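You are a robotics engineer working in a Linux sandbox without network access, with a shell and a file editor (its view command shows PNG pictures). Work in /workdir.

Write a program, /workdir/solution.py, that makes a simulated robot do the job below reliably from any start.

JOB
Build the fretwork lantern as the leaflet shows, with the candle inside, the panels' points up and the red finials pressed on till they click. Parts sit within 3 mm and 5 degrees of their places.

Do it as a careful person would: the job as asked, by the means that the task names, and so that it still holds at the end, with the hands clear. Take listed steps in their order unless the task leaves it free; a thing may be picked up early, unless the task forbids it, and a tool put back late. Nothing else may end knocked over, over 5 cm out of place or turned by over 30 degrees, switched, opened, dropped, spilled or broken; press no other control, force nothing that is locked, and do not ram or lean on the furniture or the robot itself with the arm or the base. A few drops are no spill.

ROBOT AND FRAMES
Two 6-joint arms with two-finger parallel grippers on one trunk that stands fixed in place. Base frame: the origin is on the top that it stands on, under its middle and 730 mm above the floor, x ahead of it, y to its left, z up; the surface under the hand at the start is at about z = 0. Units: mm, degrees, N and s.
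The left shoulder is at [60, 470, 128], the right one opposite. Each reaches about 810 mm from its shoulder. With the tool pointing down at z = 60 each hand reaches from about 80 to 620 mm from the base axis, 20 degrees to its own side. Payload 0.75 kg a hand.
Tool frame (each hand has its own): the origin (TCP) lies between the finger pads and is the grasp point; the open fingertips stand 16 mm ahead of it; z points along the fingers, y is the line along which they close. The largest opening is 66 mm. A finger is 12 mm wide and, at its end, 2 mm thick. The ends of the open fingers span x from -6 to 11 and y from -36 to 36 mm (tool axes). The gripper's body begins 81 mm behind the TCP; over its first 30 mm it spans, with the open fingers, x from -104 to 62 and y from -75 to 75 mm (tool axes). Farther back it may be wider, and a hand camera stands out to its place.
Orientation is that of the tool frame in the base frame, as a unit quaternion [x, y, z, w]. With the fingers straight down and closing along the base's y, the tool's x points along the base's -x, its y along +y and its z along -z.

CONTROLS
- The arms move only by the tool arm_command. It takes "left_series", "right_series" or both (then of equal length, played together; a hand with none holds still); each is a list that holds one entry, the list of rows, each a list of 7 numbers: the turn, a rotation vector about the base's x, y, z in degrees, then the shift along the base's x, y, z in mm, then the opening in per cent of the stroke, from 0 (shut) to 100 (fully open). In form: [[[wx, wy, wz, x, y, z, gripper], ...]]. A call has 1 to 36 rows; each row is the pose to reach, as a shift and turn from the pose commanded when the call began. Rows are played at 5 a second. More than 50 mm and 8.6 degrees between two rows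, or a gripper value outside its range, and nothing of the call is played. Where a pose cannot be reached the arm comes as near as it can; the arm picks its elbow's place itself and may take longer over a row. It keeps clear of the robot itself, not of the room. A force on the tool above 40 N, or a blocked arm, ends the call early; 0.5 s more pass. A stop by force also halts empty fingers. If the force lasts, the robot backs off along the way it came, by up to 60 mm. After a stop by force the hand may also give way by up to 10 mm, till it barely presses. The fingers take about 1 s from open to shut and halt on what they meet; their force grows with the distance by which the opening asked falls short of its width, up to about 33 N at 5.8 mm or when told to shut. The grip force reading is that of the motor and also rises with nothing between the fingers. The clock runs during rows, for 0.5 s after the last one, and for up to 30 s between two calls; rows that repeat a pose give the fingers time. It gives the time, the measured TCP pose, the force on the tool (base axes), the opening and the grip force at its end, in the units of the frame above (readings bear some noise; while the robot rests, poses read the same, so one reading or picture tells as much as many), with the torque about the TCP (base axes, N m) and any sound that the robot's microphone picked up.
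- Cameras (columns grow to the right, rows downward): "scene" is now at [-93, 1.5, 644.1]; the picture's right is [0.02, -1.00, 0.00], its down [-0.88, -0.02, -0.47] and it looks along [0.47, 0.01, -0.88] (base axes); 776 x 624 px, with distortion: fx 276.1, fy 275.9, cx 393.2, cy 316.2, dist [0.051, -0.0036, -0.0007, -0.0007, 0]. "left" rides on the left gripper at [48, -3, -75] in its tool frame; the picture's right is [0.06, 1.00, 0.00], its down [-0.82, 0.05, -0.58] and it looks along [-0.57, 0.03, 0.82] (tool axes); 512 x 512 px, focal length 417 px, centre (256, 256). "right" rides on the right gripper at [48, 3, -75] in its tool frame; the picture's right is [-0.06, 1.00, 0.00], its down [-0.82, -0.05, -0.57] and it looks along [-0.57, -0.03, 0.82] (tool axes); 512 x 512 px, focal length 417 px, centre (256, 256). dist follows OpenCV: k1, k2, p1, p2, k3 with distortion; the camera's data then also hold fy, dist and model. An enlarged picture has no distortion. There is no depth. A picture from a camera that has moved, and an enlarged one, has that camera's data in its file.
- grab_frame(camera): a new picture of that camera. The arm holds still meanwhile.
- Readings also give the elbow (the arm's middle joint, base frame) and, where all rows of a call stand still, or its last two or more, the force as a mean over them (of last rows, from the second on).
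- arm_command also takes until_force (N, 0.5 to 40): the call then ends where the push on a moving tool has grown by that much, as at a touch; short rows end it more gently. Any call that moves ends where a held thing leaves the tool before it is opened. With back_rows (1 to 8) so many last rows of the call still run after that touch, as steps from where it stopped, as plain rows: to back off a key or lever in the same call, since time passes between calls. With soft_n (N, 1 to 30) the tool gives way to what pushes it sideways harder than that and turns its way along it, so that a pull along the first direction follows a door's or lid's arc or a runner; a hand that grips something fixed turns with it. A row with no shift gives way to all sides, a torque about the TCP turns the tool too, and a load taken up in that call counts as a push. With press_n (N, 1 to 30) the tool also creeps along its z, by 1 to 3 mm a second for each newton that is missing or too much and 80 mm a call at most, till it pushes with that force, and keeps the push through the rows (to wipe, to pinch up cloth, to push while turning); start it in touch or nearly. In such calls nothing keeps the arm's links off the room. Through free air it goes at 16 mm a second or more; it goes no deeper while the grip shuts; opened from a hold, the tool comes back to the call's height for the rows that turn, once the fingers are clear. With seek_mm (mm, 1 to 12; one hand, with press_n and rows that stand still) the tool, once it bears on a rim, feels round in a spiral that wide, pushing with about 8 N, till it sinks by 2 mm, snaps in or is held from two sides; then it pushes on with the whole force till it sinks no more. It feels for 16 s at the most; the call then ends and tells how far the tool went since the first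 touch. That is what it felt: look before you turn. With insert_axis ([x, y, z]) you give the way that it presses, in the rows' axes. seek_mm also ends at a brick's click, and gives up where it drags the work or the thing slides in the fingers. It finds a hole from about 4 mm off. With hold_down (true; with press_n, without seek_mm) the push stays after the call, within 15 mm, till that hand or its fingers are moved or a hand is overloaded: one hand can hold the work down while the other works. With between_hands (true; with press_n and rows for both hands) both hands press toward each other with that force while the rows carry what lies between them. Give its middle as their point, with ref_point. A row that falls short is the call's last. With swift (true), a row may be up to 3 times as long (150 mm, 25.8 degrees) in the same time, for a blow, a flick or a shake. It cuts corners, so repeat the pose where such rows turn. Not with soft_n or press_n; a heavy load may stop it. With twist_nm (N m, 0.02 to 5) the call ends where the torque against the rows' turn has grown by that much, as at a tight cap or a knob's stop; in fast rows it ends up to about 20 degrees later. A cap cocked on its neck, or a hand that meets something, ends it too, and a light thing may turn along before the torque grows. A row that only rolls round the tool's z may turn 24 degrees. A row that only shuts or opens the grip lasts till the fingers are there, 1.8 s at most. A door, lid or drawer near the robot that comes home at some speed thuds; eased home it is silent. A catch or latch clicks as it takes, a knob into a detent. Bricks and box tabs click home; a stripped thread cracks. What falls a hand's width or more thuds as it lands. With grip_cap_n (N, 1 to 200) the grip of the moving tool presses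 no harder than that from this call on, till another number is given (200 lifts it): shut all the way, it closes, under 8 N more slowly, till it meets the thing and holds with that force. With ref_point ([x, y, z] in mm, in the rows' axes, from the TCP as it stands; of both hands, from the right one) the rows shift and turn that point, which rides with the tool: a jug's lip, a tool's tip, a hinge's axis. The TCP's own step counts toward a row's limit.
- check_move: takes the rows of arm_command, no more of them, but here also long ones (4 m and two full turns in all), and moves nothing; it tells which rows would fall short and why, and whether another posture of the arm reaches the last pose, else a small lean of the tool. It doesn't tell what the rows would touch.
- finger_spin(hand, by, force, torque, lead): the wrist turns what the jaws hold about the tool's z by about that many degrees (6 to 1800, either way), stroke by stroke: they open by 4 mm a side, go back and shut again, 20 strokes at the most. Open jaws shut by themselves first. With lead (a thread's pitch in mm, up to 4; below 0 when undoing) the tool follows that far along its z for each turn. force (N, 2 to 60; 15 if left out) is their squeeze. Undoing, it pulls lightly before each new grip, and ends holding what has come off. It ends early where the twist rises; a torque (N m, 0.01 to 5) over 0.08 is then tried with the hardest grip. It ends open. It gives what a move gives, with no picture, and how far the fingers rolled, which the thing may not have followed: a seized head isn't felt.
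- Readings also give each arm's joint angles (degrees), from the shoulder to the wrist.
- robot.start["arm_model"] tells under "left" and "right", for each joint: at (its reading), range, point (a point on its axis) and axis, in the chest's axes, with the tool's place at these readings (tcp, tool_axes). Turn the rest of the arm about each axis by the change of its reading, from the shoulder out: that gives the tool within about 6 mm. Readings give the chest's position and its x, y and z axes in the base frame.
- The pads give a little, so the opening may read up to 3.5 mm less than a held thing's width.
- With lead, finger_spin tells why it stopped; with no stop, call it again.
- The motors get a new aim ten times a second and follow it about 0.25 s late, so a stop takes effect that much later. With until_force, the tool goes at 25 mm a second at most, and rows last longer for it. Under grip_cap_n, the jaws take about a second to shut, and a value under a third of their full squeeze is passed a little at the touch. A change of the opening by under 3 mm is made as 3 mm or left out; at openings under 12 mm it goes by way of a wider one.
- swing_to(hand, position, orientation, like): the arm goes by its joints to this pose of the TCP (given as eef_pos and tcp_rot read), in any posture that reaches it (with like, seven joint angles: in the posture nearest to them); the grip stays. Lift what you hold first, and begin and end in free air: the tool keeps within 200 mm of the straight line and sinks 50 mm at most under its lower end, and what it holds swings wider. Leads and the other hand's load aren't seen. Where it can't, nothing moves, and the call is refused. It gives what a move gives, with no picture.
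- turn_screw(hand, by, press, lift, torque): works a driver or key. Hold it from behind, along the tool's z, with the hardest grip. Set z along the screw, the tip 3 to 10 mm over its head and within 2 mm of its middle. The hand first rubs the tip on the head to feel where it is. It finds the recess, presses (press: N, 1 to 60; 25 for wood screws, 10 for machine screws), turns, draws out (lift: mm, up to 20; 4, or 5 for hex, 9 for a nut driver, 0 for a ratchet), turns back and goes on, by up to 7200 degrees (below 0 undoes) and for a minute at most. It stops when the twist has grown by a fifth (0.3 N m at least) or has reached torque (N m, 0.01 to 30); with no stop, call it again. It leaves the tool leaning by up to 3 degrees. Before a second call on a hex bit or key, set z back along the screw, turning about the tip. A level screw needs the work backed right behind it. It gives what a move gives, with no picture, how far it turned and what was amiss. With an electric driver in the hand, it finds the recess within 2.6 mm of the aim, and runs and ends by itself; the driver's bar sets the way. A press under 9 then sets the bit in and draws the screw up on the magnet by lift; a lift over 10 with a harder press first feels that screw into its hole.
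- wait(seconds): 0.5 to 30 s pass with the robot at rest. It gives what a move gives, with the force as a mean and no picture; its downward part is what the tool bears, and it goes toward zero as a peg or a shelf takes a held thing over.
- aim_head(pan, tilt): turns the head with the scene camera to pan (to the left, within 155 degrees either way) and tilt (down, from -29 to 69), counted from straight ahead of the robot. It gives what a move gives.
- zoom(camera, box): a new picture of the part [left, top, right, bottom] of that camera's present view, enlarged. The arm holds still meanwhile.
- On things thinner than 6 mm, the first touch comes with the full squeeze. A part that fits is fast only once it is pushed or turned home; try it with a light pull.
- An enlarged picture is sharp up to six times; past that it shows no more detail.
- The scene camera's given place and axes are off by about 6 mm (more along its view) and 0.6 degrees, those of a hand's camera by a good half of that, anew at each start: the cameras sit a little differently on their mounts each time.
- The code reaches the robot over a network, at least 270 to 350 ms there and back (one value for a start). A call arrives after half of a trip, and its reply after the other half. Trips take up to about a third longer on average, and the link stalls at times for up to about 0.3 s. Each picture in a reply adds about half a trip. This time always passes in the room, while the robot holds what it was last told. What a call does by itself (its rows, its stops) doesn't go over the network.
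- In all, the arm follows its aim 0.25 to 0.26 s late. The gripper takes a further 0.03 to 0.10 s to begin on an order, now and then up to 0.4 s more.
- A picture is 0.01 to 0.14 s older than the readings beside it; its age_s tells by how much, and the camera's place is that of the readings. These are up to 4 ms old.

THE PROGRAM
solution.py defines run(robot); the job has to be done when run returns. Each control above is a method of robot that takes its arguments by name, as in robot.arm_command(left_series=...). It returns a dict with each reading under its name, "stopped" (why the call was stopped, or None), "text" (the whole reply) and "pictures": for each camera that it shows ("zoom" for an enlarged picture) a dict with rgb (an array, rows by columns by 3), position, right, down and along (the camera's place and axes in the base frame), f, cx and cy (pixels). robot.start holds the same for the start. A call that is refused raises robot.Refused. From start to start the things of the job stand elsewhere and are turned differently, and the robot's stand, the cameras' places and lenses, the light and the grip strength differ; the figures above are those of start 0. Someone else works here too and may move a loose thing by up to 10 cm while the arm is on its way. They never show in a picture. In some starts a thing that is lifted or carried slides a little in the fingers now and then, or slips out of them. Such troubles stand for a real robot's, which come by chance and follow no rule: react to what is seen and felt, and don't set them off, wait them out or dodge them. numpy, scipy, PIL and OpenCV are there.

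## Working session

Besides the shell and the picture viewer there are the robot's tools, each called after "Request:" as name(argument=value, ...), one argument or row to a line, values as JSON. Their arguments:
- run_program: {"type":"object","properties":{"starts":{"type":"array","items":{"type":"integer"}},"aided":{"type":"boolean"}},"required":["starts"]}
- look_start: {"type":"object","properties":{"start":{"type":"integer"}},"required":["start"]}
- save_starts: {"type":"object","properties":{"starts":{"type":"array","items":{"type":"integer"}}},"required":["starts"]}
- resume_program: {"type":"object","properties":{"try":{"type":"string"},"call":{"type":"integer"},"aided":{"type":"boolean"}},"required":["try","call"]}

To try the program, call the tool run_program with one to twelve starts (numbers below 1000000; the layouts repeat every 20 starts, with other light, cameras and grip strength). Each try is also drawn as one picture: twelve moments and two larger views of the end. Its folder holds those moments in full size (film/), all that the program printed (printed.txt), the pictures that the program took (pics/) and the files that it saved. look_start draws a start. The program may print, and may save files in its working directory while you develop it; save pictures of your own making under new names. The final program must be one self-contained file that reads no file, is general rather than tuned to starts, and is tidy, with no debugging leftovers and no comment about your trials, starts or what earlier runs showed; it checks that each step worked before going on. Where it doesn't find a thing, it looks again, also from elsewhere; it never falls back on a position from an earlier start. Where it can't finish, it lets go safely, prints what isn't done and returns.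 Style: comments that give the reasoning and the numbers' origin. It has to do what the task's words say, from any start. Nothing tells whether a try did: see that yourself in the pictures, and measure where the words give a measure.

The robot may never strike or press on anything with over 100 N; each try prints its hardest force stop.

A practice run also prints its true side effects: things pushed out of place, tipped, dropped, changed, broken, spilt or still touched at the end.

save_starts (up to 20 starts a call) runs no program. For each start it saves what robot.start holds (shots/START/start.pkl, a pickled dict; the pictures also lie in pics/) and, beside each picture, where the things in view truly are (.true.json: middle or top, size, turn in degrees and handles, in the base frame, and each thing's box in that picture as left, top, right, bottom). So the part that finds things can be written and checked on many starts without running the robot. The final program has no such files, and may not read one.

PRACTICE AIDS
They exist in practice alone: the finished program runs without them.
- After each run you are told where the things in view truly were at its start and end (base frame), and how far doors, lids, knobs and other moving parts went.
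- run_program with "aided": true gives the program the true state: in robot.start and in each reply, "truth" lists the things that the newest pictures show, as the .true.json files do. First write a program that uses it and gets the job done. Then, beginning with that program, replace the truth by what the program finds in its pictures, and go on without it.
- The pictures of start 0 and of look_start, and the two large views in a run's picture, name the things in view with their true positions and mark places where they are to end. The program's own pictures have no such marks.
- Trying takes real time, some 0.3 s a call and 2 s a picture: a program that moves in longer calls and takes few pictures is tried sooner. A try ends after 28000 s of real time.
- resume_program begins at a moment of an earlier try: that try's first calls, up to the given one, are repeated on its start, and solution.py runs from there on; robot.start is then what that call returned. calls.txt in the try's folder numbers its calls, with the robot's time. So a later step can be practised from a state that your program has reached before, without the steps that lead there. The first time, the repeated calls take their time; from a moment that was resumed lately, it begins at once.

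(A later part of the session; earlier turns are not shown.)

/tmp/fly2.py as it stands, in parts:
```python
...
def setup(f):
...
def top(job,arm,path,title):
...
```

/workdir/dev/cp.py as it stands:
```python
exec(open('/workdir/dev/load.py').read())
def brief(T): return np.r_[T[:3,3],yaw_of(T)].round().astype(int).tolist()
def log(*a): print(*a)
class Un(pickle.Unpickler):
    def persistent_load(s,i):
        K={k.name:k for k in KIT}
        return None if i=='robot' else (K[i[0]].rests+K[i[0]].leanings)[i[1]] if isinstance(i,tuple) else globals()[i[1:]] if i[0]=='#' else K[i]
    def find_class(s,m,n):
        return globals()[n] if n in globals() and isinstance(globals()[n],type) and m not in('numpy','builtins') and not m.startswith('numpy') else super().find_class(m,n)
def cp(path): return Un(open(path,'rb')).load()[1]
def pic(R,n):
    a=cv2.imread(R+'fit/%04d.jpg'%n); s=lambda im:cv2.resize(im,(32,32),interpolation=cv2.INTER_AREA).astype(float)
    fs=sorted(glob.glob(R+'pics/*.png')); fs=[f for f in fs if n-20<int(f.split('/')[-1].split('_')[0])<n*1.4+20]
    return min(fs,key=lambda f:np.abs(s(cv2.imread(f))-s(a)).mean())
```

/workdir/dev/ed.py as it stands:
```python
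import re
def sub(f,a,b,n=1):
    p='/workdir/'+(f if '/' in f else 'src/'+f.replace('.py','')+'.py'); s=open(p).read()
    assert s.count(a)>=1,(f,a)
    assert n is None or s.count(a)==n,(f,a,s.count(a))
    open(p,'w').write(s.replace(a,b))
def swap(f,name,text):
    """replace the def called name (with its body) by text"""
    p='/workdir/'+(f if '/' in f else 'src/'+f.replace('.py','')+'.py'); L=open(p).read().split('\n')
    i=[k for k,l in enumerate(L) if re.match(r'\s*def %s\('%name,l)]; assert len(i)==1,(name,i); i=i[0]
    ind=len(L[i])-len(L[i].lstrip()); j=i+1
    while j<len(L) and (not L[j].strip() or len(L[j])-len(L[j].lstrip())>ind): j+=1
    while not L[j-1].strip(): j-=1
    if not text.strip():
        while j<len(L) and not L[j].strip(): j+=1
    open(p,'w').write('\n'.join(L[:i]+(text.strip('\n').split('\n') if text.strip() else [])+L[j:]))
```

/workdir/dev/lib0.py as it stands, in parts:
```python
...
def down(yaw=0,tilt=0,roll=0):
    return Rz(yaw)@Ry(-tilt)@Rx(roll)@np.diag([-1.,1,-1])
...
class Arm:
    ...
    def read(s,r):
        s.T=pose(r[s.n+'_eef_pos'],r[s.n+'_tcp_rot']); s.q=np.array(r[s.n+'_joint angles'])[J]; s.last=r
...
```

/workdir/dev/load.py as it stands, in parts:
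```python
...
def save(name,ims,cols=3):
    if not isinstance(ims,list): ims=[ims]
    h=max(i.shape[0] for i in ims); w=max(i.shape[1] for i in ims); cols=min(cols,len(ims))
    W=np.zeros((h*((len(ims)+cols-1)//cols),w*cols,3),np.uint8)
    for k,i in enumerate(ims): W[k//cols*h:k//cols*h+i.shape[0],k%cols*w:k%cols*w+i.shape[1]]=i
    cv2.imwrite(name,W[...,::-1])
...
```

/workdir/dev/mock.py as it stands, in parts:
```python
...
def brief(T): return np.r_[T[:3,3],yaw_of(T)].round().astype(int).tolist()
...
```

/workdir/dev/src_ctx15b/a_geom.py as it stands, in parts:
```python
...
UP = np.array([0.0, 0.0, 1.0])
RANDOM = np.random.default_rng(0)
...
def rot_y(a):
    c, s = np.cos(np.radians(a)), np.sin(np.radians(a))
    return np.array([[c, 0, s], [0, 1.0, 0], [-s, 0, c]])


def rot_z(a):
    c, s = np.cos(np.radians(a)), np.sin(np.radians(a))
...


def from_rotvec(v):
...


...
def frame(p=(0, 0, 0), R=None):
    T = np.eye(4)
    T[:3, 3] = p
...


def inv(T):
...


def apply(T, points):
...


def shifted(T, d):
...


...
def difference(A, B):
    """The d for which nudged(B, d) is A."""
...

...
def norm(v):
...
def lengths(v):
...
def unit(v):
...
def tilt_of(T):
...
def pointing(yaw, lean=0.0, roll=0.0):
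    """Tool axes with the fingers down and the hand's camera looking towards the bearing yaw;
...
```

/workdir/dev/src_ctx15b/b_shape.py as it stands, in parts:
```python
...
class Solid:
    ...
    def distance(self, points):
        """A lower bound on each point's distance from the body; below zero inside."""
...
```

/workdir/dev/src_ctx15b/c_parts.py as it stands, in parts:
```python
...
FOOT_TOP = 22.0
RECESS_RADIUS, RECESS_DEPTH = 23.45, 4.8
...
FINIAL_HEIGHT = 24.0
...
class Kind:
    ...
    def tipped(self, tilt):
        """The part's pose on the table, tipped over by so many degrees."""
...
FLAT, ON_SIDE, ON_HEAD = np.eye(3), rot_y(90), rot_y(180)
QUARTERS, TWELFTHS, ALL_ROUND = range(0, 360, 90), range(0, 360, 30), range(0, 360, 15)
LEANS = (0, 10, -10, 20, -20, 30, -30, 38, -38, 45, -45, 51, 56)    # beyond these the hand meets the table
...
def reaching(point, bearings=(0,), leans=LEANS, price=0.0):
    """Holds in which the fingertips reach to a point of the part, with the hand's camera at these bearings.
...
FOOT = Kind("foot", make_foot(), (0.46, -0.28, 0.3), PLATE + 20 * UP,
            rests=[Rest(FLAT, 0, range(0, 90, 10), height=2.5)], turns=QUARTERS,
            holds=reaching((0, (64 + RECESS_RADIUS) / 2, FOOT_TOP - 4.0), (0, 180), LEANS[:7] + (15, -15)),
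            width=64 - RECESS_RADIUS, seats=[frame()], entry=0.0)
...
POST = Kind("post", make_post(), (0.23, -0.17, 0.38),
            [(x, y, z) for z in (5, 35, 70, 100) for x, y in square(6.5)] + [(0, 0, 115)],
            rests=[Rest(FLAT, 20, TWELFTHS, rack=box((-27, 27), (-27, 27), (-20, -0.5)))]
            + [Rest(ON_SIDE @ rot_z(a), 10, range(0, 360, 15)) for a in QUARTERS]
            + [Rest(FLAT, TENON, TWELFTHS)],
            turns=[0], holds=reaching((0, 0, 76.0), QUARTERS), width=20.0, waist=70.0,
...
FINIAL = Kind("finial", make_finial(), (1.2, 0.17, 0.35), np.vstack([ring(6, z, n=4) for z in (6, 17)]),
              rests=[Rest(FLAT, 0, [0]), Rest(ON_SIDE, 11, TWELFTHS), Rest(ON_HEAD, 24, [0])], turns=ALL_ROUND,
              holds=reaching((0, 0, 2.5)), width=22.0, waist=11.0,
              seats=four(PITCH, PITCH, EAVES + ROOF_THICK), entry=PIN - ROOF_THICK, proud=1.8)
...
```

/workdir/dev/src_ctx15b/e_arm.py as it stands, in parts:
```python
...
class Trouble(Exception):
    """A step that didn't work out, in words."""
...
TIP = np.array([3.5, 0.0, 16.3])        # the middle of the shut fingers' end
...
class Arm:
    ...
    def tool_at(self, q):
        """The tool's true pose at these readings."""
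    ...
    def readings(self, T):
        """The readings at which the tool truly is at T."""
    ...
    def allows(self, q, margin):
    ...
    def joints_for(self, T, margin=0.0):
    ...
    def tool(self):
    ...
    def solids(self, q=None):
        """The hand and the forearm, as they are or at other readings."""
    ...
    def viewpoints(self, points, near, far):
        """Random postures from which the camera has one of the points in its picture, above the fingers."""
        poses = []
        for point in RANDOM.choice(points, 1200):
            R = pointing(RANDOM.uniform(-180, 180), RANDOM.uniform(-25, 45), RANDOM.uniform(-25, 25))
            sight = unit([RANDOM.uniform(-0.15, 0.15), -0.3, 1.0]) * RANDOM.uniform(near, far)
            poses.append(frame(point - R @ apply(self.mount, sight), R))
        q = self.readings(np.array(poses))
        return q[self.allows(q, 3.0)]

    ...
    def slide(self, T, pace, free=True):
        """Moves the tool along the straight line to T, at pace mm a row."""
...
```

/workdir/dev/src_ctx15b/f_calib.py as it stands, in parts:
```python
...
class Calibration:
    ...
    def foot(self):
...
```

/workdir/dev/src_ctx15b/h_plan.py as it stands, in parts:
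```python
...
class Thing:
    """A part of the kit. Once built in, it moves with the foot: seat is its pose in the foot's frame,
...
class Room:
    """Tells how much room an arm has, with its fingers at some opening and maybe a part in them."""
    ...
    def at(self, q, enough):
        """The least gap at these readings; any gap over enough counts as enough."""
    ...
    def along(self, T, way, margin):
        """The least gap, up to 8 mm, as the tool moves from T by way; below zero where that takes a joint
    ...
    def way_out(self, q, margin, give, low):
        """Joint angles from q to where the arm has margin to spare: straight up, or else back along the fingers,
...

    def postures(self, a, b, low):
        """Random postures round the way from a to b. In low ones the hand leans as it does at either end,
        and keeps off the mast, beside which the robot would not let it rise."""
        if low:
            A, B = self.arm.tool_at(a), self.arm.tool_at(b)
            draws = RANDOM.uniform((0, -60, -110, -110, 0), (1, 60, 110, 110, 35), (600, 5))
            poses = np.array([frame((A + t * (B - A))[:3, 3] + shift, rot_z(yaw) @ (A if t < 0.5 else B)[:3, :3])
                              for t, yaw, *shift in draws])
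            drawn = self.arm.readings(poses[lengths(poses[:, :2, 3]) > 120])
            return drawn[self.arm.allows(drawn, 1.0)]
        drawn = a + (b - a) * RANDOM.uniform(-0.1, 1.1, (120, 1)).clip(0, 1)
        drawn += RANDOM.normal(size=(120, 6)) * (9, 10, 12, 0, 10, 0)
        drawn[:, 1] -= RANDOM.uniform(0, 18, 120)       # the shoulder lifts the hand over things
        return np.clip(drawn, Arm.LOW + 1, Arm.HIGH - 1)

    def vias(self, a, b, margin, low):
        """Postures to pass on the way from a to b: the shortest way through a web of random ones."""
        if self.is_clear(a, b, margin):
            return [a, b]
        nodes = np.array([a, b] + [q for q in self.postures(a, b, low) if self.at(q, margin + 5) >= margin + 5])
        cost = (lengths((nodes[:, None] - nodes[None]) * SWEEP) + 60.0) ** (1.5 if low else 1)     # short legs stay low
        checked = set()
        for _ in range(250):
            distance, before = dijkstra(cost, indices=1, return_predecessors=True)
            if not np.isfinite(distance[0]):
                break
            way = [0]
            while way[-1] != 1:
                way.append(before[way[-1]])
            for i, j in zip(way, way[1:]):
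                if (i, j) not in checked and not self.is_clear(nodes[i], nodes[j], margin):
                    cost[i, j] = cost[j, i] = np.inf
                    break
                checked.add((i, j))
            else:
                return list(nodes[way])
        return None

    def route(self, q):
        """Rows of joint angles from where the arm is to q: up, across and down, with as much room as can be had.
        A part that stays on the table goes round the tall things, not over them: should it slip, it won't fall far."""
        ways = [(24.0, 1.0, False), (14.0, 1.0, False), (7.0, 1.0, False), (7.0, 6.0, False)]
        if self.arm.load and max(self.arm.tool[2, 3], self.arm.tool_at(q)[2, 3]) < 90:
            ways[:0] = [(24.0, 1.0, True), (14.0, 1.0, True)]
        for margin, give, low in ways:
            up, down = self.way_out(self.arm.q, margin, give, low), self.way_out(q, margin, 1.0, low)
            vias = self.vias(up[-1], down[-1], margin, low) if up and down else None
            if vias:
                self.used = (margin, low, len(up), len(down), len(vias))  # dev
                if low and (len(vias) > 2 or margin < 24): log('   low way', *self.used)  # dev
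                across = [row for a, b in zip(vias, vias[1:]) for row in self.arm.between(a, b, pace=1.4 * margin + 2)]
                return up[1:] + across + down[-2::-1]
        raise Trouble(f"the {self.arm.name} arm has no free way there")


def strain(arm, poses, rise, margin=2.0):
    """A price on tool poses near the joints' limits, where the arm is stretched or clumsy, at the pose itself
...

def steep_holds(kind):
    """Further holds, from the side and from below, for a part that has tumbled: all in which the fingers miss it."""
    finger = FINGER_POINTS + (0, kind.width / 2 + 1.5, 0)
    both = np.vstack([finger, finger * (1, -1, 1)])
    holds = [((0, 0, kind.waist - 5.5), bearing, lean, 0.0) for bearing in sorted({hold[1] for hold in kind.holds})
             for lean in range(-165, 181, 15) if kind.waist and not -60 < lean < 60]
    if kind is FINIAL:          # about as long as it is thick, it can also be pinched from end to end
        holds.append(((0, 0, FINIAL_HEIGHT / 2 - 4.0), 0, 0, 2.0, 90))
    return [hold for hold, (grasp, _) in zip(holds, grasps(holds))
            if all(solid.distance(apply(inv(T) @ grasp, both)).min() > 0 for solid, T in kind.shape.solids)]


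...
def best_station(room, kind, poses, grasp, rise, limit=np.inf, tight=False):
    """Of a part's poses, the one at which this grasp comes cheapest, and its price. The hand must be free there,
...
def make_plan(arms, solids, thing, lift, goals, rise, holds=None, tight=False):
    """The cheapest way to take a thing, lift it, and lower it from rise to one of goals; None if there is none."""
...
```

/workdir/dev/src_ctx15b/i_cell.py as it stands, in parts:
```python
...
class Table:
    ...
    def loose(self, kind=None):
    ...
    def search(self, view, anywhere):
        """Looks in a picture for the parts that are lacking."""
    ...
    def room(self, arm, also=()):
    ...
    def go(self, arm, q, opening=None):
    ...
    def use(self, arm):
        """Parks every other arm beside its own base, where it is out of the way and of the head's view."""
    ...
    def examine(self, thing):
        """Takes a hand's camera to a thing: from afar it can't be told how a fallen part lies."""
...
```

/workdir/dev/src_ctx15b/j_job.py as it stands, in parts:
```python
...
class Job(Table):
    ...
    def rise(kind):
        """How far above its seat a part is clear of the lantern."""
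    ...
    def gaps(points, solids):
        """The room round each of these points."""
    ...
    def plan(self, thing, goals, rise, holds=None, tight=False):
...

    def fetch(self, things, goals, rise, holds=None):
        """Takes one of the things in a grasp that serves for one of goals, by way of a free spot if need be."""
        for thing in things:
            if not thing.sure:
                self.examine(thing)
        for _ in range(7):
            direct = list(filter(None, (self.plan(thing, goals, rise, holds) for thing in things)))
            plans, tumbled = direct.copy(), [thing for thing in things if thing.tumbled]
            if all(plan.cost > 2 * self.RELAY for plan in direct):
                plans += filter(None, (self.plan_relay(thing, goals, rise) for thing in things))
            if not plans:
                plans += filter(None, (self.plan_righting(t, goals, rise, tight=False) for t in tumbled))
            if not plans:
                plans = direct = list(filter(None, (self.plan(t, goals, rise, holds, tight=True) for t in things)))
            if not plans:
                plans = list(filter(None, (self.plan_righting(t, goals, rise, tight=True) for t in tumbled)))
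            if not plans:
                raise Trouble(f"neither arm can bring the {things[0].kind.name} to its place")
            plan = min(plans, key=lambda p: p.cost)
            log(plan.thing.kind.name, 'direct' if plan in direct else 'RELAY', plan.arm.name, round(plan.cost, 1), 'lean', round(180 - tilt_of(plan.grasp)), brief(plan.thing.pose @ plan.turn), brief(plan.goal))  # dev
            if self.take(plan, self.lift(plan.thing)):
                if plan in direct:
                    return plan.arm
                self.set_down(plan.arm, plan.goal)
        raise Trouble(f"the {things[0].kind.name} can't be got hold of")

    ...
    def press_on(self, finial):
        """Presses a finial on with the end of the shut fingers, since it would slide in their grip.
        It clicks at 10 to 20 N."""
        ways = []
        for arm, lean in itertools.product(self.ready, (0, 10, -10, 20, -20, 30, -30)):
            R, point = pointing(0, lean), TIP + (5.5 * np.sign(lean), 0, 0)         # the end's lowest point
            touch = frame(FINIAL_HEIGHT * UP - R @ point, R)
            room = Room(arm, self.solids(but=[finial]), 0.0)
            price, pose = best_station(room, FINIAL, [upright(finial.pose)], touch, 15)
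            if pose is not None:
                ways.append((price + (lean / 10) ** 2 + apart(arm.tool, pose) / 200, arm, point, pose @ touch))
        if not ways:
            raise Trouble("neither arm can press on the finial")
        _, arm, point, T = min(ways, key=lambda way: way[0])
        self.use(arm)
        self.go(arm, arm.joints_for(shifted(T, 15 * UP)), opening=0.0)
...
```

```bash
cd /workdir && cat > /tmp/fly5.py <<'EOF'
__name__='x'
exec(open('/tmp/fly2.py').read())
job,arm,q=setup(glob.glob('/workdir/runs/061_start2015/cp_find_kit0.pkl')[-1]); room=job.room(arm)
print(arm.q, arm.tool[:3,3], arm.tool[:3,2], room.at(arm.q,30), brief(arm.carried), brief(arm.tool_at(q)@arm.hold))
F=arm.carried
for tilt in (0,1):
  print('tilt allowed',tilt)
  for y in range(260,30,-20):
    row=[]
    for x in range(20,280,20):
        best=(-9,0)
        for z in (30,50):
          for dy in range(-60,91,10):
            for lean in ((0,) if not tilt else (0,10,20)):
                T=frame([x,y,z],rot_z(dy)@F[:3,:3])@inv(arm.hold)
                T[:3,:3]=from_rotvec(lean*unit(np.cross(UP,[1,0.3,0])))@T[:3,:3]
                qq=arm.joints_for(T,1.0)
                if qq is None or norm(T[:2,3])<110: continue
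                g=room.at(qq,30)
                if g>best[0]: best=(g,dy)
        row.append('%3d/%3d'%best if best[0]>0 else '   .   ')
    print(y,' '.join(row))
EOF
python3 /tmp/fly5.py
```

```text
[ 72.49 -12.92 142.75  21.39  45.91 -80.03] [ 83.18 226.23  47.72] [-0.21 -0.16 -0.97] -0.2619277728281304 [57, 261, 12, -142] [260, 60, 12, -100]
tilt allowed 0
260    .       .     11/-10   1/-30    .       .       .       .       .       .       .       .       .   
240    .       .      4/  0   6/-30    .       .       .       .       .       .       .       .       .   
220    .       .      3/ 20   2/-20    .       .       .       .       .       .       .       .       .   
200    .       .       .       .       .       .       .       .       .       .       .       .       .   
180    .       .       .       .       .       .       .       .       .       .       .       .       .   
160    .       .       .       .       .       .       .       .       .       .       .       .       .   
140    .       .       .       .      3/-20    .       .       .       .       .       .       .       .   
120    .       .       .       .     10/-10   0/  0    .       .       .       .       .       .       .   
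100    .       .       .       .     20/  0  10/ 20   4/-50   1/ 40   0/-30   3/-20   8/ 10   5/ 30   2/-40
80    .       .       .       .     29/ 10  23/ 20  20/-40  19/-40  19/ 50  18/ 50  18/-40  18/ 30  18/-40
60    .       .       .       .       .     26/ 10  30/-40  30/-50  30/-40  30/-40  30/-40  30/-40  30/-40
40    .       .       .       .       .     26/-10  30/-30  30/-50  30/-60  30/-60  30/-60  30/-60  30/-60
tilt allowed 1
260  24/-30  18/-40  13/-50   6/-50    .       .       .       .       .       .       .       .       .   
240  25/-20  18/-40  12/-60   6/-30    .       .       .       .       .       .       .       .       .   
220  25/-20  18/-40  12/-60   2/-20    .       .       .       .       .       .       .       .       .   
200  25/-20  18/-40  12/-60   6/-50    .       .       .       .       .       .       .       .       .   
180  25/-20  18/-40  15/-50  13/-40   0/-40    .       .       .       .       .       .       .       .   
160  22/-10  16/-30  19/-40  17/-30   3/-30    .       .       .       .       .       .       .       .   
140  19/ 20  17/-20  24/-30  20/-20   6/-20    .       .       .       .       .       .       .       .   
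120    .     16/ 30  12/  0  21/-10  13/  0   4/  0    .       .       .       .       .       .       .   
100    .      7/ 30  15/ 10  23/  0  21/  0  16/ 10   7/ 30   3/-40   2/-40   3/-30   8/ 10   7/ 30   3/ 40
80    .       .      3/ 20  16/ 10  29/ 10  24/ 20  20/-40  19/-40  20/ 50  19/-20  18/ 50  18/ 50  18/ 50
60    .       .       .      3/ 10  18/  0  28/ 10  30/-40  30/-50  30/-40  30/-40  30/-40  30/-40  30/-40
40    .       .       .       .     15/ 70  27/-20  30/-30  30/-50  30/-60  30/-60  30/-60  30/-60  30/-60
```

```bash
cd /workdir && cat > /tmp/e8.py <<'EOF'
exec(open('/workdir/dev/ed.py').read())
swap('h_plan','postures','''
    def postures(self, a, b, low):
        """Random postures round the way from a to b. In low ones the hand leans as it does at either end, or by up
        to 20 degrees more, and keeps off the mast, beside which the robot would not let it rise."""
        if low:
            A, B = self.arm.tool_at(a), self.arm.tool_at(b)
            draws = RANDOM.uniform((0, -60, -20, -120, -120, 0), (1, 60, 20, 120, 120, 35), (1500, 6))
            poses = np.array([frame((A + t * (B - A))[:3, 3] + shift, rot_z(yaw) @ (A if t < 0.5 else B)[:3, :3])
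                              for t, yaw, _, *shift in draws])
            outward = unit((poses[:, :3, 3] - self.arm.shoulder) * (1, 1, 0))
            poses[:, :3, :3] = [rot_y(max(lean, 0)) @ T[:3, :3] for lean, T in zip(draws[:, 2], poses)]
            drawn = self.arm.readings(poses[lengths(poses[:, :2, 3]) > 120])
            return drawn[self.arm.allows(drawn, 1.0)]
        drawn = a + (b - a) * RANDOM.uniform(-0.1, 1.1, (120, 1)).clip(0, 1)
        drawn += RANDOM.normal(size=(120, 6)) * (9, 10, 12, 0, 10, 0)
        drawn[:, 1] -= RANDOM.uniform(0, 18, 120)       # the shoulder lifts the hand over things
        return np.clip(drawn, Arm.LOW + 1, Arm.HIGH - 1)
''')
sub('h_plan','''            outward = unit((poses[:, :3, 3] - self.arm.shoulder) * (1, 1, 0))
''','')
sub('h_plan','ways[:0] = [(24.0, 1.0, True), (14.0, 1.0, True)]','ways[:0] = [(24.0, 1.0, True), (14.0, 1.0, True), (10.0, 1.0, True)]')
EOF
python3 /tmp/e8.py
cat > /tmp/fly6.py <<'EOF'
__name__='x'
exec(open('/tmp/fly2.py').read())
for f in ('057_start155','061_start2015'):
  job,arm,q=setup(glob.glob('/workdir/runs/%s/cp_find_kit0.pkl'%f)[-1])
  for k in range(6):
    t=time.time(); room=job.room(arm); p=room.route(q); print(f,room.used,len(p),round(time.time()-t,1),max(round(tilt_of(arm.tool_at(x)@arm.hold)) for x in p),max(round((arm.tool_at(x)@arm.hold)[2,3]) for x in p))
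EOF
python3 /tmp/fly6.py
```

```text
057_start155 (24.0, False, 15, 5, 3) 35 3.3 19 229
   low way 10.0 True 4 1 7
057_start155 (10.0, True, 4, 1, 7) 52 3.9 20 70
057_start155 (24.0, False, 15, 5, 3) 35 3.8 15 198
   low way 10.0 True 4 1 6
057_start155 (10.0, True, 4, 1, 6) 45 3.0 13 73
   low way 10.0 True 4 1 6
057_start155 (10.0, True, 4, 1, 6) 44 3.0 16 82
057_start155 (24.0, False, 15, 5, 3) 37 3.3 21 278
   low way 10.0 True 4 1 5
061_start2015 (10.0, True, 4, 1, 5) 39 2.9 18 74
061_start2015 (24.0, False, 15, 5, 3) 37 3.4 25 238
   low way 10.0 True 4 1 6
061_start2015 (10.0, True, 4, 1, 6) 47 3.2 17 72
   low way 10.0 True 4 1 6
061_start2015 (10.0, True, 4, 1, 6) 44 3.6 20 82
061_start2015 (24.0, False, 15, 5, 3) 36 3.7 15 202
061_start2015 (24.0, False, 15, 5, 3) 36 3.8 18 213
```

```bash
cd /workdir && cat > /tmp/fly7.py <<'EOF'
__name__='x'
exec(open('/tmp/fly2.py').read())
import inspect,textwrap
src=open('/workdir/src/h_plan.py').read()
body=src[src.index('    def postures'):src.index('    def route')]
def variant(n,its,lo,extra):
    b=body.replace('(1500, 6)','(%d, 6)'%n).replace('range(250)','range(%d)'%its).replace('(0, -60, -20,','(0, -60, %d,'%lo).replace('margin + 5','margin + %d'%extra)
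    b=b.replace("if not np.isfinite(distance[0]):\n                break","if not np.isfinite(distance[0]):\n                print('cut',end=' '); break")
    ns={}; exec(textwrap.dedent(b),globals(),ns); Room.postures=ns['postures']; Room.vias=ns['vias']
jobs=[setup(glob.glob('/workdir/runs/%s/cp_find_kit0.pkl'%f)[-1]) for f in ('057_start155','061_start2015')]
for v in ((1500,250,-20,5),(1500,1000,-20,5),(1500,1000,-5,5),(3000,1000,-10,5),(1500,1000,-10,2)):
    variant(*v); ok=0; t=time.time()
    for job,arm,q in jobs:
        room=job.room(arm); up,down=room.way_out(arm.q,10,1.0,True),room.way_out(q,10,1.0,True)
        for k in range(5): ok+=bool(room.vias(up[-1],down[-1],10,True))
    print(v,ok,'of 10',round((time.time()-t)/10,1))
EOF
python3 /tmp/fly7.py
```

```text
cut cut (1500, 250, -20, 5) 6 of 10 3.1
cut cut cut (1500, 1000, -20, 5) 7 of 10 3.1
cut (1500, 1000, -5, 5) 9 of 10 3.0
(3000, 1000, -10, 5) 10 of 10 5.0
cut (1500, 1000, -10, 2) 7 of 10 3.9
```

```bash
cd /workdir && cat > /tmp/e8.py <<'EOF'
exec(open('/workdir/dev/ed.py').read())
swap('h_plan','postures','''
    def postures(self, a, b, margin, low):
        """Random postures round the way from a to b. In low ones the hand leans as it does at either end, or in a
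        narrow pass by up to 20 degrees more; and it keeps off the mast, beside which the robot would not let it rise."""
        if low:
            A, B = self.arm.tool_at(a), self.arm.tool_at(b)
            count, most = (3000, 20) if margin < 14 else (700, 0)
            draws = RANDOM.uniform((0, -60, -10, -120, -120, 0), (1, 60, most, 120, 120, 35), (count, 6))
            poses = np.array([frame((A + t * (B - A))[:3, 3] + shift,
                                    rot_y(max(lean, 0)) @ rot_z(yaw) @ (A if t < 0.5 else B)[:3, :3])
                              for t, yaw, lean, *shift in draws])
            drawn = self.arm.readings(poses[lengths(poses[:, :2, 3]) > 120])
            return drawn[self.arm.allows(drawn, 1.0)]
        drawn = a + (b - a) * RANDOM.uniform(-0.1, 1.1, (120, 1)).clip(0, 1)
        drawn += RANDOM.normal(size=(120, 6)) * (9, 10, 12, 0, 10, 0)
        drawn[:, 1] -= RANDOM.uniform(0, 18, 120)       # the shoulder lifts the hand over things
        return np.clip(drawn, Arm.LOW + 1, Arm.HIGH - 1)
''')
sub('h_plan','''        nodes = np.array([a, b] + [q for q in self.postures(a, b, low) if self.at(q, margin + 5) >= margin + 5])''',
'''        nodes = np.array([a, b] + [q for q in self.postures(a, b, margin, low) if self.at(q, margin + 5) >= margin + 5])''')
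sub('h_plan','for _ in range(250):','for _ in range(1000 if low else 250):')
EOF
python3 /tmp/e8.py; python3 /tmp/fly6.py | grep -v "low way"; cat > /tmp/fly8.py <<'EOF'
__name__='x'
exec(open('/tmp/fly2.py').read())
ims=[]
for f in ('056_start145','056_start151','057_start155','061_start2015','057_start159','056_start149'):
    f=glob.glob('/workdir/runs/0*_'+f.split('_')[1]+'/cp_find_kit0.pkl')[-1]
    job,arm,q=setup(f); t=time.time(); ims.append(top(job,arm,job.room(arm).route(q),f.split('/')[3]+' '+arm.name)); print(time.time()-t)
save('/tmp/fly.png',ims)
EOF
python3 /tmp/fly8.py
```

```text
057_start155 (10.0, True, 4, 1, 7) 54 6.2 18 68
057_start155 (10.0, True, 4, 1, 7) 45 6.5 19 75
057_start155 (10.0, True, 4, 1, 6) 47 7.0 13 72
057_start155 (10.0, True, 4, 1, 6) 42 5.9 15 78
057_start155 (10.0, True, 4, 1, 5) 40 5.9 18 76
057_start155 (10.0, True, 4, 1, 7) 44 6.2 15 73
061_start2015 (10.0, True, 4, 1, 5) 38 6.0 14 84
061_start2015 (10.0, True, 4, 1, 6) 43 6.1 14 75
061_start2015 (10.0, True, 4, 1, 5) 41 8.0 10 74
061_start2015 (10.0, True, 4, 1, 6) 46 6.5 14 70
061_start2015 (10.0, True, 4, 1, 7) 49 7.0 14 63
061_start2015 (10.0, True, 4, 1, 7) 48 5.7 18 80
   low way 14.0 True 4 4 6
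1.0556857585906982
   low way 24.0 True 3 5 7
1.439807415008545
   low way 10.0 True 4 1 6
6.419980525970459
   low way 10.0 True 4 1 7
6.278606176376343
   low way 24.0 True 3 6 4
4.11376690864563
   low way 24.0 True 3 5 5
1.1417298316955566
```

View /tmp/fly.png

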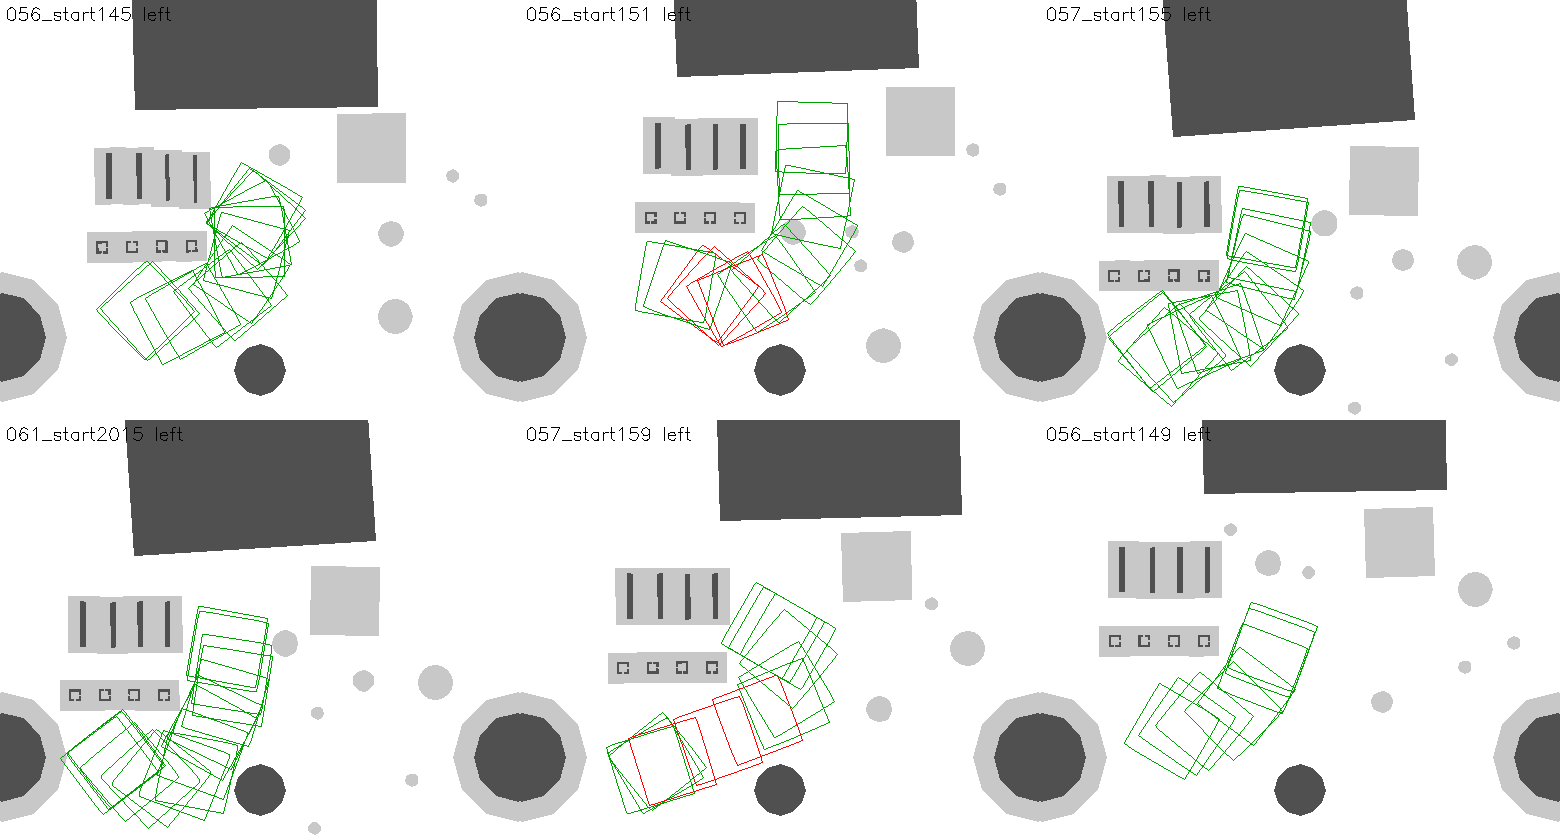

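```bash
cd /workdir && cat > /tmp/fly9.py <<'EOF'
__name__='x'
exec(open('/tmp/fly2.py').read())
job,arm,q=setup(glob.glob('/workdir/runs/061_start2015/cp_find_kit0.pkl')[-1]); arm.load=arm.hold=None
print([a.name for a in job.ready])
for holds in (FOOT.holds, reaching((0, (64 + RECESS_RADIUS) / 2, FOOT_TOP - 4.0), (0, 180), LEANS[:11] + (15, -15))):
  for y in range(260,50,-40):
    row=[]
    for x in range(0,160,30):
        s=''
        for yaw in range(0,90,22):
            job.foot.pose=frame([x,y,0],rot_z(yaw))
            if job.gaps(apply(job.foot.pose,FOOT.cloud),job.solids(but=[job.foot])).min()<0: s+=' '; continue
            p=job.plan(job.foot,[job.site],12,holds)
            s+='o' if p else 't' if job.plan(job.foot,[job.site],12,holds,True) else 'X'
        row.append(s)
    print(y,'|'.join(row))
EOF
python3 /tmp/fly9.py
```

```text
['left']
260 tXtXt|ottoo|oo to|     |     |     
220 XXXXX|otXXo|tt tt|     |     |     
180 XXXXX|oXtXo|oo Xo|     |     |     
140 XXXXX|XXXtX|toXXt|     |     |     
100      |     |  tt | oot |     |     
60      |     |     |  o  |ooooo|oo oo
260 tooXt|ottoo|oo to|     |     |     
220 XooXX|otXXo|tt tt|     |     |     
180 XttXX|oXtXo|oo Xo|     |     |     
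140 XXXXX|toXtX|toXXt|     |     |     
100      |     |  tt | oot |     |     
60      |     |     |  o  |ooooo|oo oo
```

```bash
cd /workdir && python3 - <<'EOF'
import glob,re,collections,numpy as np
n=0
for f in sorted(glob.glob('runs/0[4-6]*/log.txt')):
    if int(f.split('/')[1][:3]) in (49,50,53,60,62): continue
    L=open(f).read().split('\n'); n+=1; last=open(f.replace('log.txt','printed.txt')).read().strip().split('\n')[-1][:12]
    src=None; slip=False
    for i,l in enumerate(L):
        m=re.match(r'\d+ \d+ (\w+) (direct|RELAY|ASIDE).*?\[([^\]]*)\]',l)
        if m:
            p=np.array(eval('['+m.group(3)+']'))
            if src and src[0]==m.group(1) and not took and np.linalg.norm(p[:2]-src[1][:2])>12 and np.linalg.norm(p[:2]-src[1][:2])<130: print(f.split('/')[1],src[0],src[1][:2].round(),p[:2].round(),round(np.linalg.norm(p[:2]-src[1][:2])),last)
            src=(m.group(1),p); took=False
        if '   hold' in l: took=True
        if 'lantern ' in l and re.search(r'   lantern [\d.]+ \d+ \[',l):
            d=np.array([float(x) for x in l[l.index('[')+1:l.index(']')].split()])
            if np.linalg.norm(d[:2])>12: print(f.split('/')[1],'   LANTERN',l.split()[1],d[[0,1,5]].round(),last)
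print(n)
EOF
```

```text
042_start64 cowl [ 451. -300.] [ 517. -330.] 72 The lantern 
042_start66 cowl [323.  24.] [330. -27.] 51 The lantern 
042_start70 cup [  46. -168.] [ 103. -241.] 93 The lantern 
051_start104 finial [ 101. -285.] [ 163. -271.] 63 The lantern 
051_start105 cup [ 248. -238.] [ 185. -184.] 83 The lantern 
051_start109 finial [ 266. -389.] [ 318. -384.] 52 The lantern 
051_start111 finial [308. -20.] [223.  19.] 93 The lantern 
054_start15 finial [252.  92.] [169.  57.] 90 The lantern 
054_start35    LANTERN 301 [ 28. -12.  -0.] The lantern 
055_start121 finial [ 342. -264.] [ 318. -319.] 60 The lantern 
055_start123 finial [ 24. -74.] [  31. -169.] 95 The lantern 
055_start138 finial [ 178. -391.] [ 256. -379.] 79 The lantern 
056_start141 cowl [ 215. -139.] [145. -78.] 92 The lantern 
056_start150 finial [ 84. -35.] [158.  -4.] 81 The lantern 
056_start151 post [277.  73.] [277. 128.] 54 The lantern 
057_start152 finial [ 163. -270.] [ 178. -201.] 71 The lantern 
057_start153 cup [ 494. -238.] [ 453. -276.] 56 The lantern 
057_start154 finial [  47. -120.] [ 106. -106.] 61 The lantern 
057_start158 finial [ 224. -183.] [ 251. -260.] 81 The lantern 
057_start171 cup [251. -21.] [324. -49.] 78 The lantern 
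058_start1001 roof [ 419. -127.] [427. -98.] 31 The lantern 
058_start1004 cup [ 113. -346.] [  54. -308.] 70 The lantern 
059_start2000 finial [384. 101.] [404. 159.] 61 The lantern 
059_start2002 foot [164.  18.] [213.  44.] 56 The lantern 
059_start2003 foot [227.  40.] [189. -46.] 94 The lantern 
059_start2004 finial [ 102. -287.] [  78. -182.] 108 Not yet buil
059_start2006 finial [ 258. -289.] [ 297. -223.] 77 The lantern 
059_start2008 finial [160. -77.] [ 161. -164.] 86 The lantern 
059_start2010 foot [254.   4.] [294.  48.] 59 The lantern 
061_start2017 post [177. 174.] [179. 229.] 56 The lantern 
061_start2025    LANTERN 369 [-54.  11.   1.] The lantern 
061_start2025 foot [108. 229.] [ 55. 241.] 55 The lantern 
063_start2021 cup [96. 54.] [ 64. 114.] 68 The lantern 
063_start2023 cowl [  16. -289.] [  94. -323.] 85 The lantern 
063_start2029 finial [ 266. -388.] [ 176. -343.] 101 The lantern 
063_start2039 cup [ 146. -179.] [  82. -174.] 64 The lantern 
063_start2045    LANTERN 236 [-81.  16.  -1.] The lantern 
063_start2045 foot [104. 209.] [ 23. 225.] 83 The lantern 
126
```

```bash
cd /workdir && cat > /tmp/fly10.py <<'EOF'
__name__='x'
exec(open('/tmp/fly2.py').read())
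for run in ('061_start2015','063_start2045'):
  job,arm,q=setup(glob.glob('/workdir/runs/%s/cp_find_kit0.pkl'%run)[-1]); arm.load=arm.hold=None
  wide=reaching((0, (64 + RECESS_RADIUS) / 2, FOOT_TOP - 4.0), (0, 180), LEANS[:11] + (15, -15,25,-25))
  print(run)
  for y in range(300,50,-40):
    row=[]
    for x in range(-30,130,30):
        s=''
        for yaw in range(0,90,22):
            job.foot.pose=frame([x,y,0],rot_z(yaw))
            if job.gaps(apply(job.foot.pose,FOOT.cloud),job.solids(but=[job.foot])).min()<0: s+=' '; continue
            s+='o' if job.plan(job.foot,[job.site],12,None,True) else 'w' if job.plan(job.foot,[job.site],12,wide,True) else 'X'
        room=Room(arm,job.solids(but=[job.foot]),0.0); best=None
        for lean in (0,10,20,30,38,45,51,56):
            for sg in (1,-1):
                R,point=pointing(0,sg*lean),TIP+(5.5*sg*np.sign(lean),0,0)
                pr,pose=best_station(room,FINIAL,[frame([x+12,y,0])],frame(18*UP-R@point,R),15,tight=True)
                if pose is not None and best is None: best=lean
        row.append(s+' %4s'%best)
    print(y,'|'.join(row))
EOF
python3 /tmp/fly10.py
```

```text
061_start2015
300   XX    38|        30|        20|        10|      None|      None
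260 XXXXX   45|owoXo   30|ooooo   30|oo oo   20|        10|         0
220 XXXXX   45|XwwXX   38|oowwo   30|oo oo   20|        10|      None
180 XXXXX   56|XwwXX   38|oXoXo   30|oo Xo   20|        56|      None
140 XXXXX None|XXXXX   45|wwXoX   38|ooXXo   30|        20|        20
100         56|        45|        38|  oo    30| ooo    20|        10
60       None|        45|        38|        30|  o     20|ooooo   10
063_start2045
300   XX    38|        30|        20|        10|         0|         0
260 XXXXX   38|XXoXX   30|ooooo   20|ooooo   20|ooooo   10|o   o    0
220 XXXXX   45|XXXXX   38|wooow   30|ooooo   20|ooooo   10|o   o    0
180 XXXXX   45|XXXXX   38|XooXX   30|ooooo   20|ooooo   20|o   o   10
140 XXXXX   51|XXXXX   45|XXXXX   30|ooooo   30|ooooo   20|o   o   10
100         56|        45|        38|  oo    30|ooooo   20|oo  o   10
60       None|        51|        38|        30|  o     20|ooooo   10
```

```bash
cd /workdir && sed -n 100,175p src/j_job.py | grep -n "" | sed -n 48,76p; cat > /tmp/e9.py <<'EOF'
exec(open('/workdir/dev/ed.py').read())
sub('c_parts','(0, 180), LEANS[:7] + (15, -15)),','(0, 180), LEANS[:9] + (15, -15, 25, -25)),')
sub('j_job','''    def fetch(self, things, goals, rise, holds=None):
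''','''    def shoves(self, thing):
        """Free shifts of a thing over the table after which it could be picked up, the most promising first."""
        kind, solids = thing.kind, self.solids(but=[thing])
        cloud, holds = apply(thing.pose, kind.cloud), kind.holds + (steep_holds(kind) if thing.tumbled else [])
        least, options = min(self.gaps(cloud, solids).min(), 4.0) - 2.0, []
        for way in (rot_z(a)[:, 0] for a in ALL_ROUND):
            for far in range(10, 140, 10):
                if self.gaps(cloud + far * way, solids).min() < least:
                    break
                there = Thing(kind, shifted(thing.pose, far * way), thing.rest)
                plan = far % 30 == 10 and far > 10 and make_plan(self.ready, solids, there, 12, [there.pose], 12, holds)
                options += [(plan.cost + far / 30, far * way)] if plan else []
        return [shift for _, shift in sorted(options, key=lambda option: option[0])]

    def stroke(self, thing, shift):
        """An arm, a pose and a move with which the shut fingers shift a thing: from behind, or the foot by its recess.
        None if there is no room for that."""
        way, middle = unit(shift), apply(thing.pose, thing.kind.core).mean(axis=0)
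        if thing is self.foot:
            start, idle = apply(thing.pose, (FOOT_TOP - RECESS_DEPTH) * UP), RECESS_RADIUS - 10
        else:
            behind = ((middle - apply(thing.pose, thing.kind.cloud)) @ way).max() + 18
            start, idle = (middle - behind * way) * (1, 1, 0) + 5 * UP, 12
        move, ways = shift + idle * way, []
        for arm, lean in itertools.product(self.ready, LEANS):
            poses = np.array([frame(start, rot_z(yaw)) @ fingertip(lean)[0] for yaw in ALL_ROUND])
            prices = strain(arm, poses, 12) + strain(arm, shifted(poses, move), 12) + (lean / 22) ** 2
            ways += [(price, arm, T) for price, T in zip(prices, poses) if np.isfinite(price)]
        rooms = {arm: [Room(arm, self.solids(but), 0.0) for but in ([], [thing])] for arm in self.ready}
        for _, arm, T in sorted(ways, key=lambda way: way[0]):
            before, after = rooms[arm]
            if (before.along(shifted(T, 5 * UP), 25 * UP, 1.0) > 0 and after.along(T, move, 1.0) > 0
                    and after.along(shifted(T, move), 30 * UP, 1.0) > 0):
                return arm, T, move
        return None

    def shove(self, thing):
        """Shifts a thing that no grasp can get at, in steps, so that the arm won't press on if it catches."""
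        for shift in self.shoves(thing)[:12]:
            stroke = self.stroke(thing, shift)
            if stroke:
                break
        else:
            raise Trouble(f"neither arm can bring the {thing.kind.name} to its place")
        arm, T, move = stroke
        log(thing.kind.name, 'SHOVE', arm.name, 'lean', round(180 - tilt_of(T)), brief(thing.pose), shift)  # dev
        self.use(arm)
        self.go(arm, arm.joints_for(shifted(T, 30 * UP)), opening=0.0)
        arm.slide(shifted(T, 8 * UP), pace=4)
        for share in np.linspace(0, 1, 2 + int(norm(move) / 20)):
            goal = shifted(T, share * move - 2 * UP)
            arm.slide(goal, pace=3, free=False)
            log('   shoving', difference(arm.tool, goal), arm.reply[arm.name + '_wrist_force'])  # dev
            if norm(difference(arm.tool, goal)[:3]) > 9:
                break
        arm.slide(shifted(arm.tool, 30 * UP), pace=4, free=False)
        thing.pose, thing.sure, thing.tried = shifted(thing.pose, share * shift), False, []
        self.examine(thing)

    def fetch(self, things, goals, rise, holds=None):
''')
sub('j_job','''                raise Trouble(f"neither arm can bring the {things[0].kind.name} to its place")
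            plan = min''','''                self.shove(things[0])
                continue
            plan = min''')
sub('h_plan','''def steep_holds(kind):''','''def fingertip(lean):
    """The pose of a tool with shut fingers whose lowest point is at the origin, and that point in the tool frame."""
    R, point = pointing(0, lean), TIP + (5.5 * np.sign(lean), 0, 0)
    return frame(-R @ point, R), point


def steep_holds(kind):''')
sub('j_job','''            R, point = pointing(0, lean), TIP + (5.5 * np.sign(lean), 0, 0)         # the end's lowest point
            touch = frame(FINIAL_HEIGHT * UP - R @ point, R)
''','''            touch, point = fingertip(lean)
            touch = shifted(touch, FINIAL_HEIGHT * UP)
''')
EOF
python3 /tmp/e9.py
cat > /tmp/sh1.py <<'EOF'
__name__='x'
exec(open('/tmp/fly2.py').read())
job=cp('/workdir/runs/061_start2017/cp_install5.pkl')
print([(t.kind.name,brief(t.pose)) for t in job.things])
post=job.loose(POST)[0]
for P in [frame([222-5.7,255-55,10],rot_z(84))@frame(R=ON_SIDE), frame([222+5.7,255+55,10],rot_z(-96))@frame(R=ON_SIDE), frame([226,200,10],rot_z(90))@frame(R=ON_SIDE)]:
    post.pose,post.rest=P,POST.rests[1]
    print('gap',job.gaps(apply(post.pose,POST.cloud),job.solids(but=[post])).min())
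    t=time.time(); S=job.shoves(post); print(np.array(S)[:12],time.time()-t)
    for s in S[:4]:
        t=time.time(); r=job.stroke(post,s); print(s,r and (r[0].name,brief(r[1]),round(180-tilt_of(r[1]))),time.time()-t)
    for name,holds in (('along',[((0,0,z),b,l,0.) for z in range(10,100,10) for b in QUARTERS for l in (-120,-105,-90,-75,-60,60,75,90,105,120)]),):
        for tight in (False,True):
            p=make_plan(job.ready,job.solids(but=[post]),post,12,[frame([400,100,0])@POST.tipped(90)],12,holds,tight); print(name,tight,p and p.cost)
EOF
python3 /tmp/sh1.py
```

```text
48:
49:    def fetch(self, things, goals, rise, holds=None):
50:        """Takes one of the things in a grasp that serves for one of goals, by way of a free spot if need be."""
51:        for thing in things:
52:            if not thing.sure:
53:                self.examine(thing)
54:        for _ in range(7):
55:            direct = list(filter(None, (self.plan(thing, goals, rise, holds) for thing in things)))
56:            plans, tumbled = direct.copy(), [thing for thing in things if thing.tumbled]
57:            if all(plan.cost > 2 * self.RELAY for plan in direct):
58:                plans += filter(None, (self.plan_relay(thing, goals, rise) for thing in things))
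59:            if not plans:
60:                plans += filter(None, (self.plan_righting(t, goals, rise, tight=False) for t in tumbled))
61:            if not plans:
62:                plans = direct = list(filter(None, (self.plan(t, goals, rise, holds, tight=True) for t in things)))
63:            if not plans:
64:                plans = list(filter(None, (self.plan_righting(t, goals, rise, tight=True) for t in tumbled)))
65:            if not plans:
66:                raise Trouble(f"neither arm can bring the {things[0].kind.name} to its place")
67:            plan = min(plans, key=lambda p: p.cost)
68:            log(plan.thing.kind.name, 'direct' if plan in direct else 'RELAY', plan.arm.name, round(plan.cost, 1), 'lean', round(180 - tilt_of(plan.grasp)), brief(plan.thing.pose @ plan.turn), brief(plan.goal))  # dev
69:            if self.take(plan, self.lift(plan.thing)):
70:                if plan in direct:
71:                    return plan.arm
72:                self.set_down(plan.arm, plan.goal)
73:        raise Trouble(f"the {things[0].kind.name} can't be got hold of")
74:
75:    def station(self, arm, goals, rise):
76:        """Of the held part's poses at goals, the best one for the way that it is held now."""
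[('foot', [261, 51, 0, -110]), ('post', [289, -8, 22, -110]), ('post', [234, 110, 22, 70]), ('post', [320, 78, 22, -20]), ('post', [177, 336, 18, 1]), ('panel', [307, 221, 5, 1]), ('panel', [307, 271, 4, 1]), ('panel', [307, 321, 4, 1]), ('panel', [307, 171, 4, 1]), ('roof', [353, -182, 11, 6]), ('cowl', [314, -317, 0, 0]), ('cup', [261, 50, 17, -110]), ('candle', [262, 50, 20, -110]), ('finial', [-20, -212, 0, 0]), ('finial', [210, -100, -3, 75]), ('finial', [108, -143, 0, 0]), ('finial', [213, -226, 0, 0])]
gap 1.0801656460236586
[[ 0. 70.  0.]] 0.8997898101806641
[ 0. 70.  0.] ('left', [225, 164, 23, -30], 20) 0.5319232940673828
along False None
along True None
gap 0.9671790559287672
[] 0.9729175567626953
along False None
along True None
gap 7.647086140062868
[] 0.5950367450714111
along False None
along True None
```

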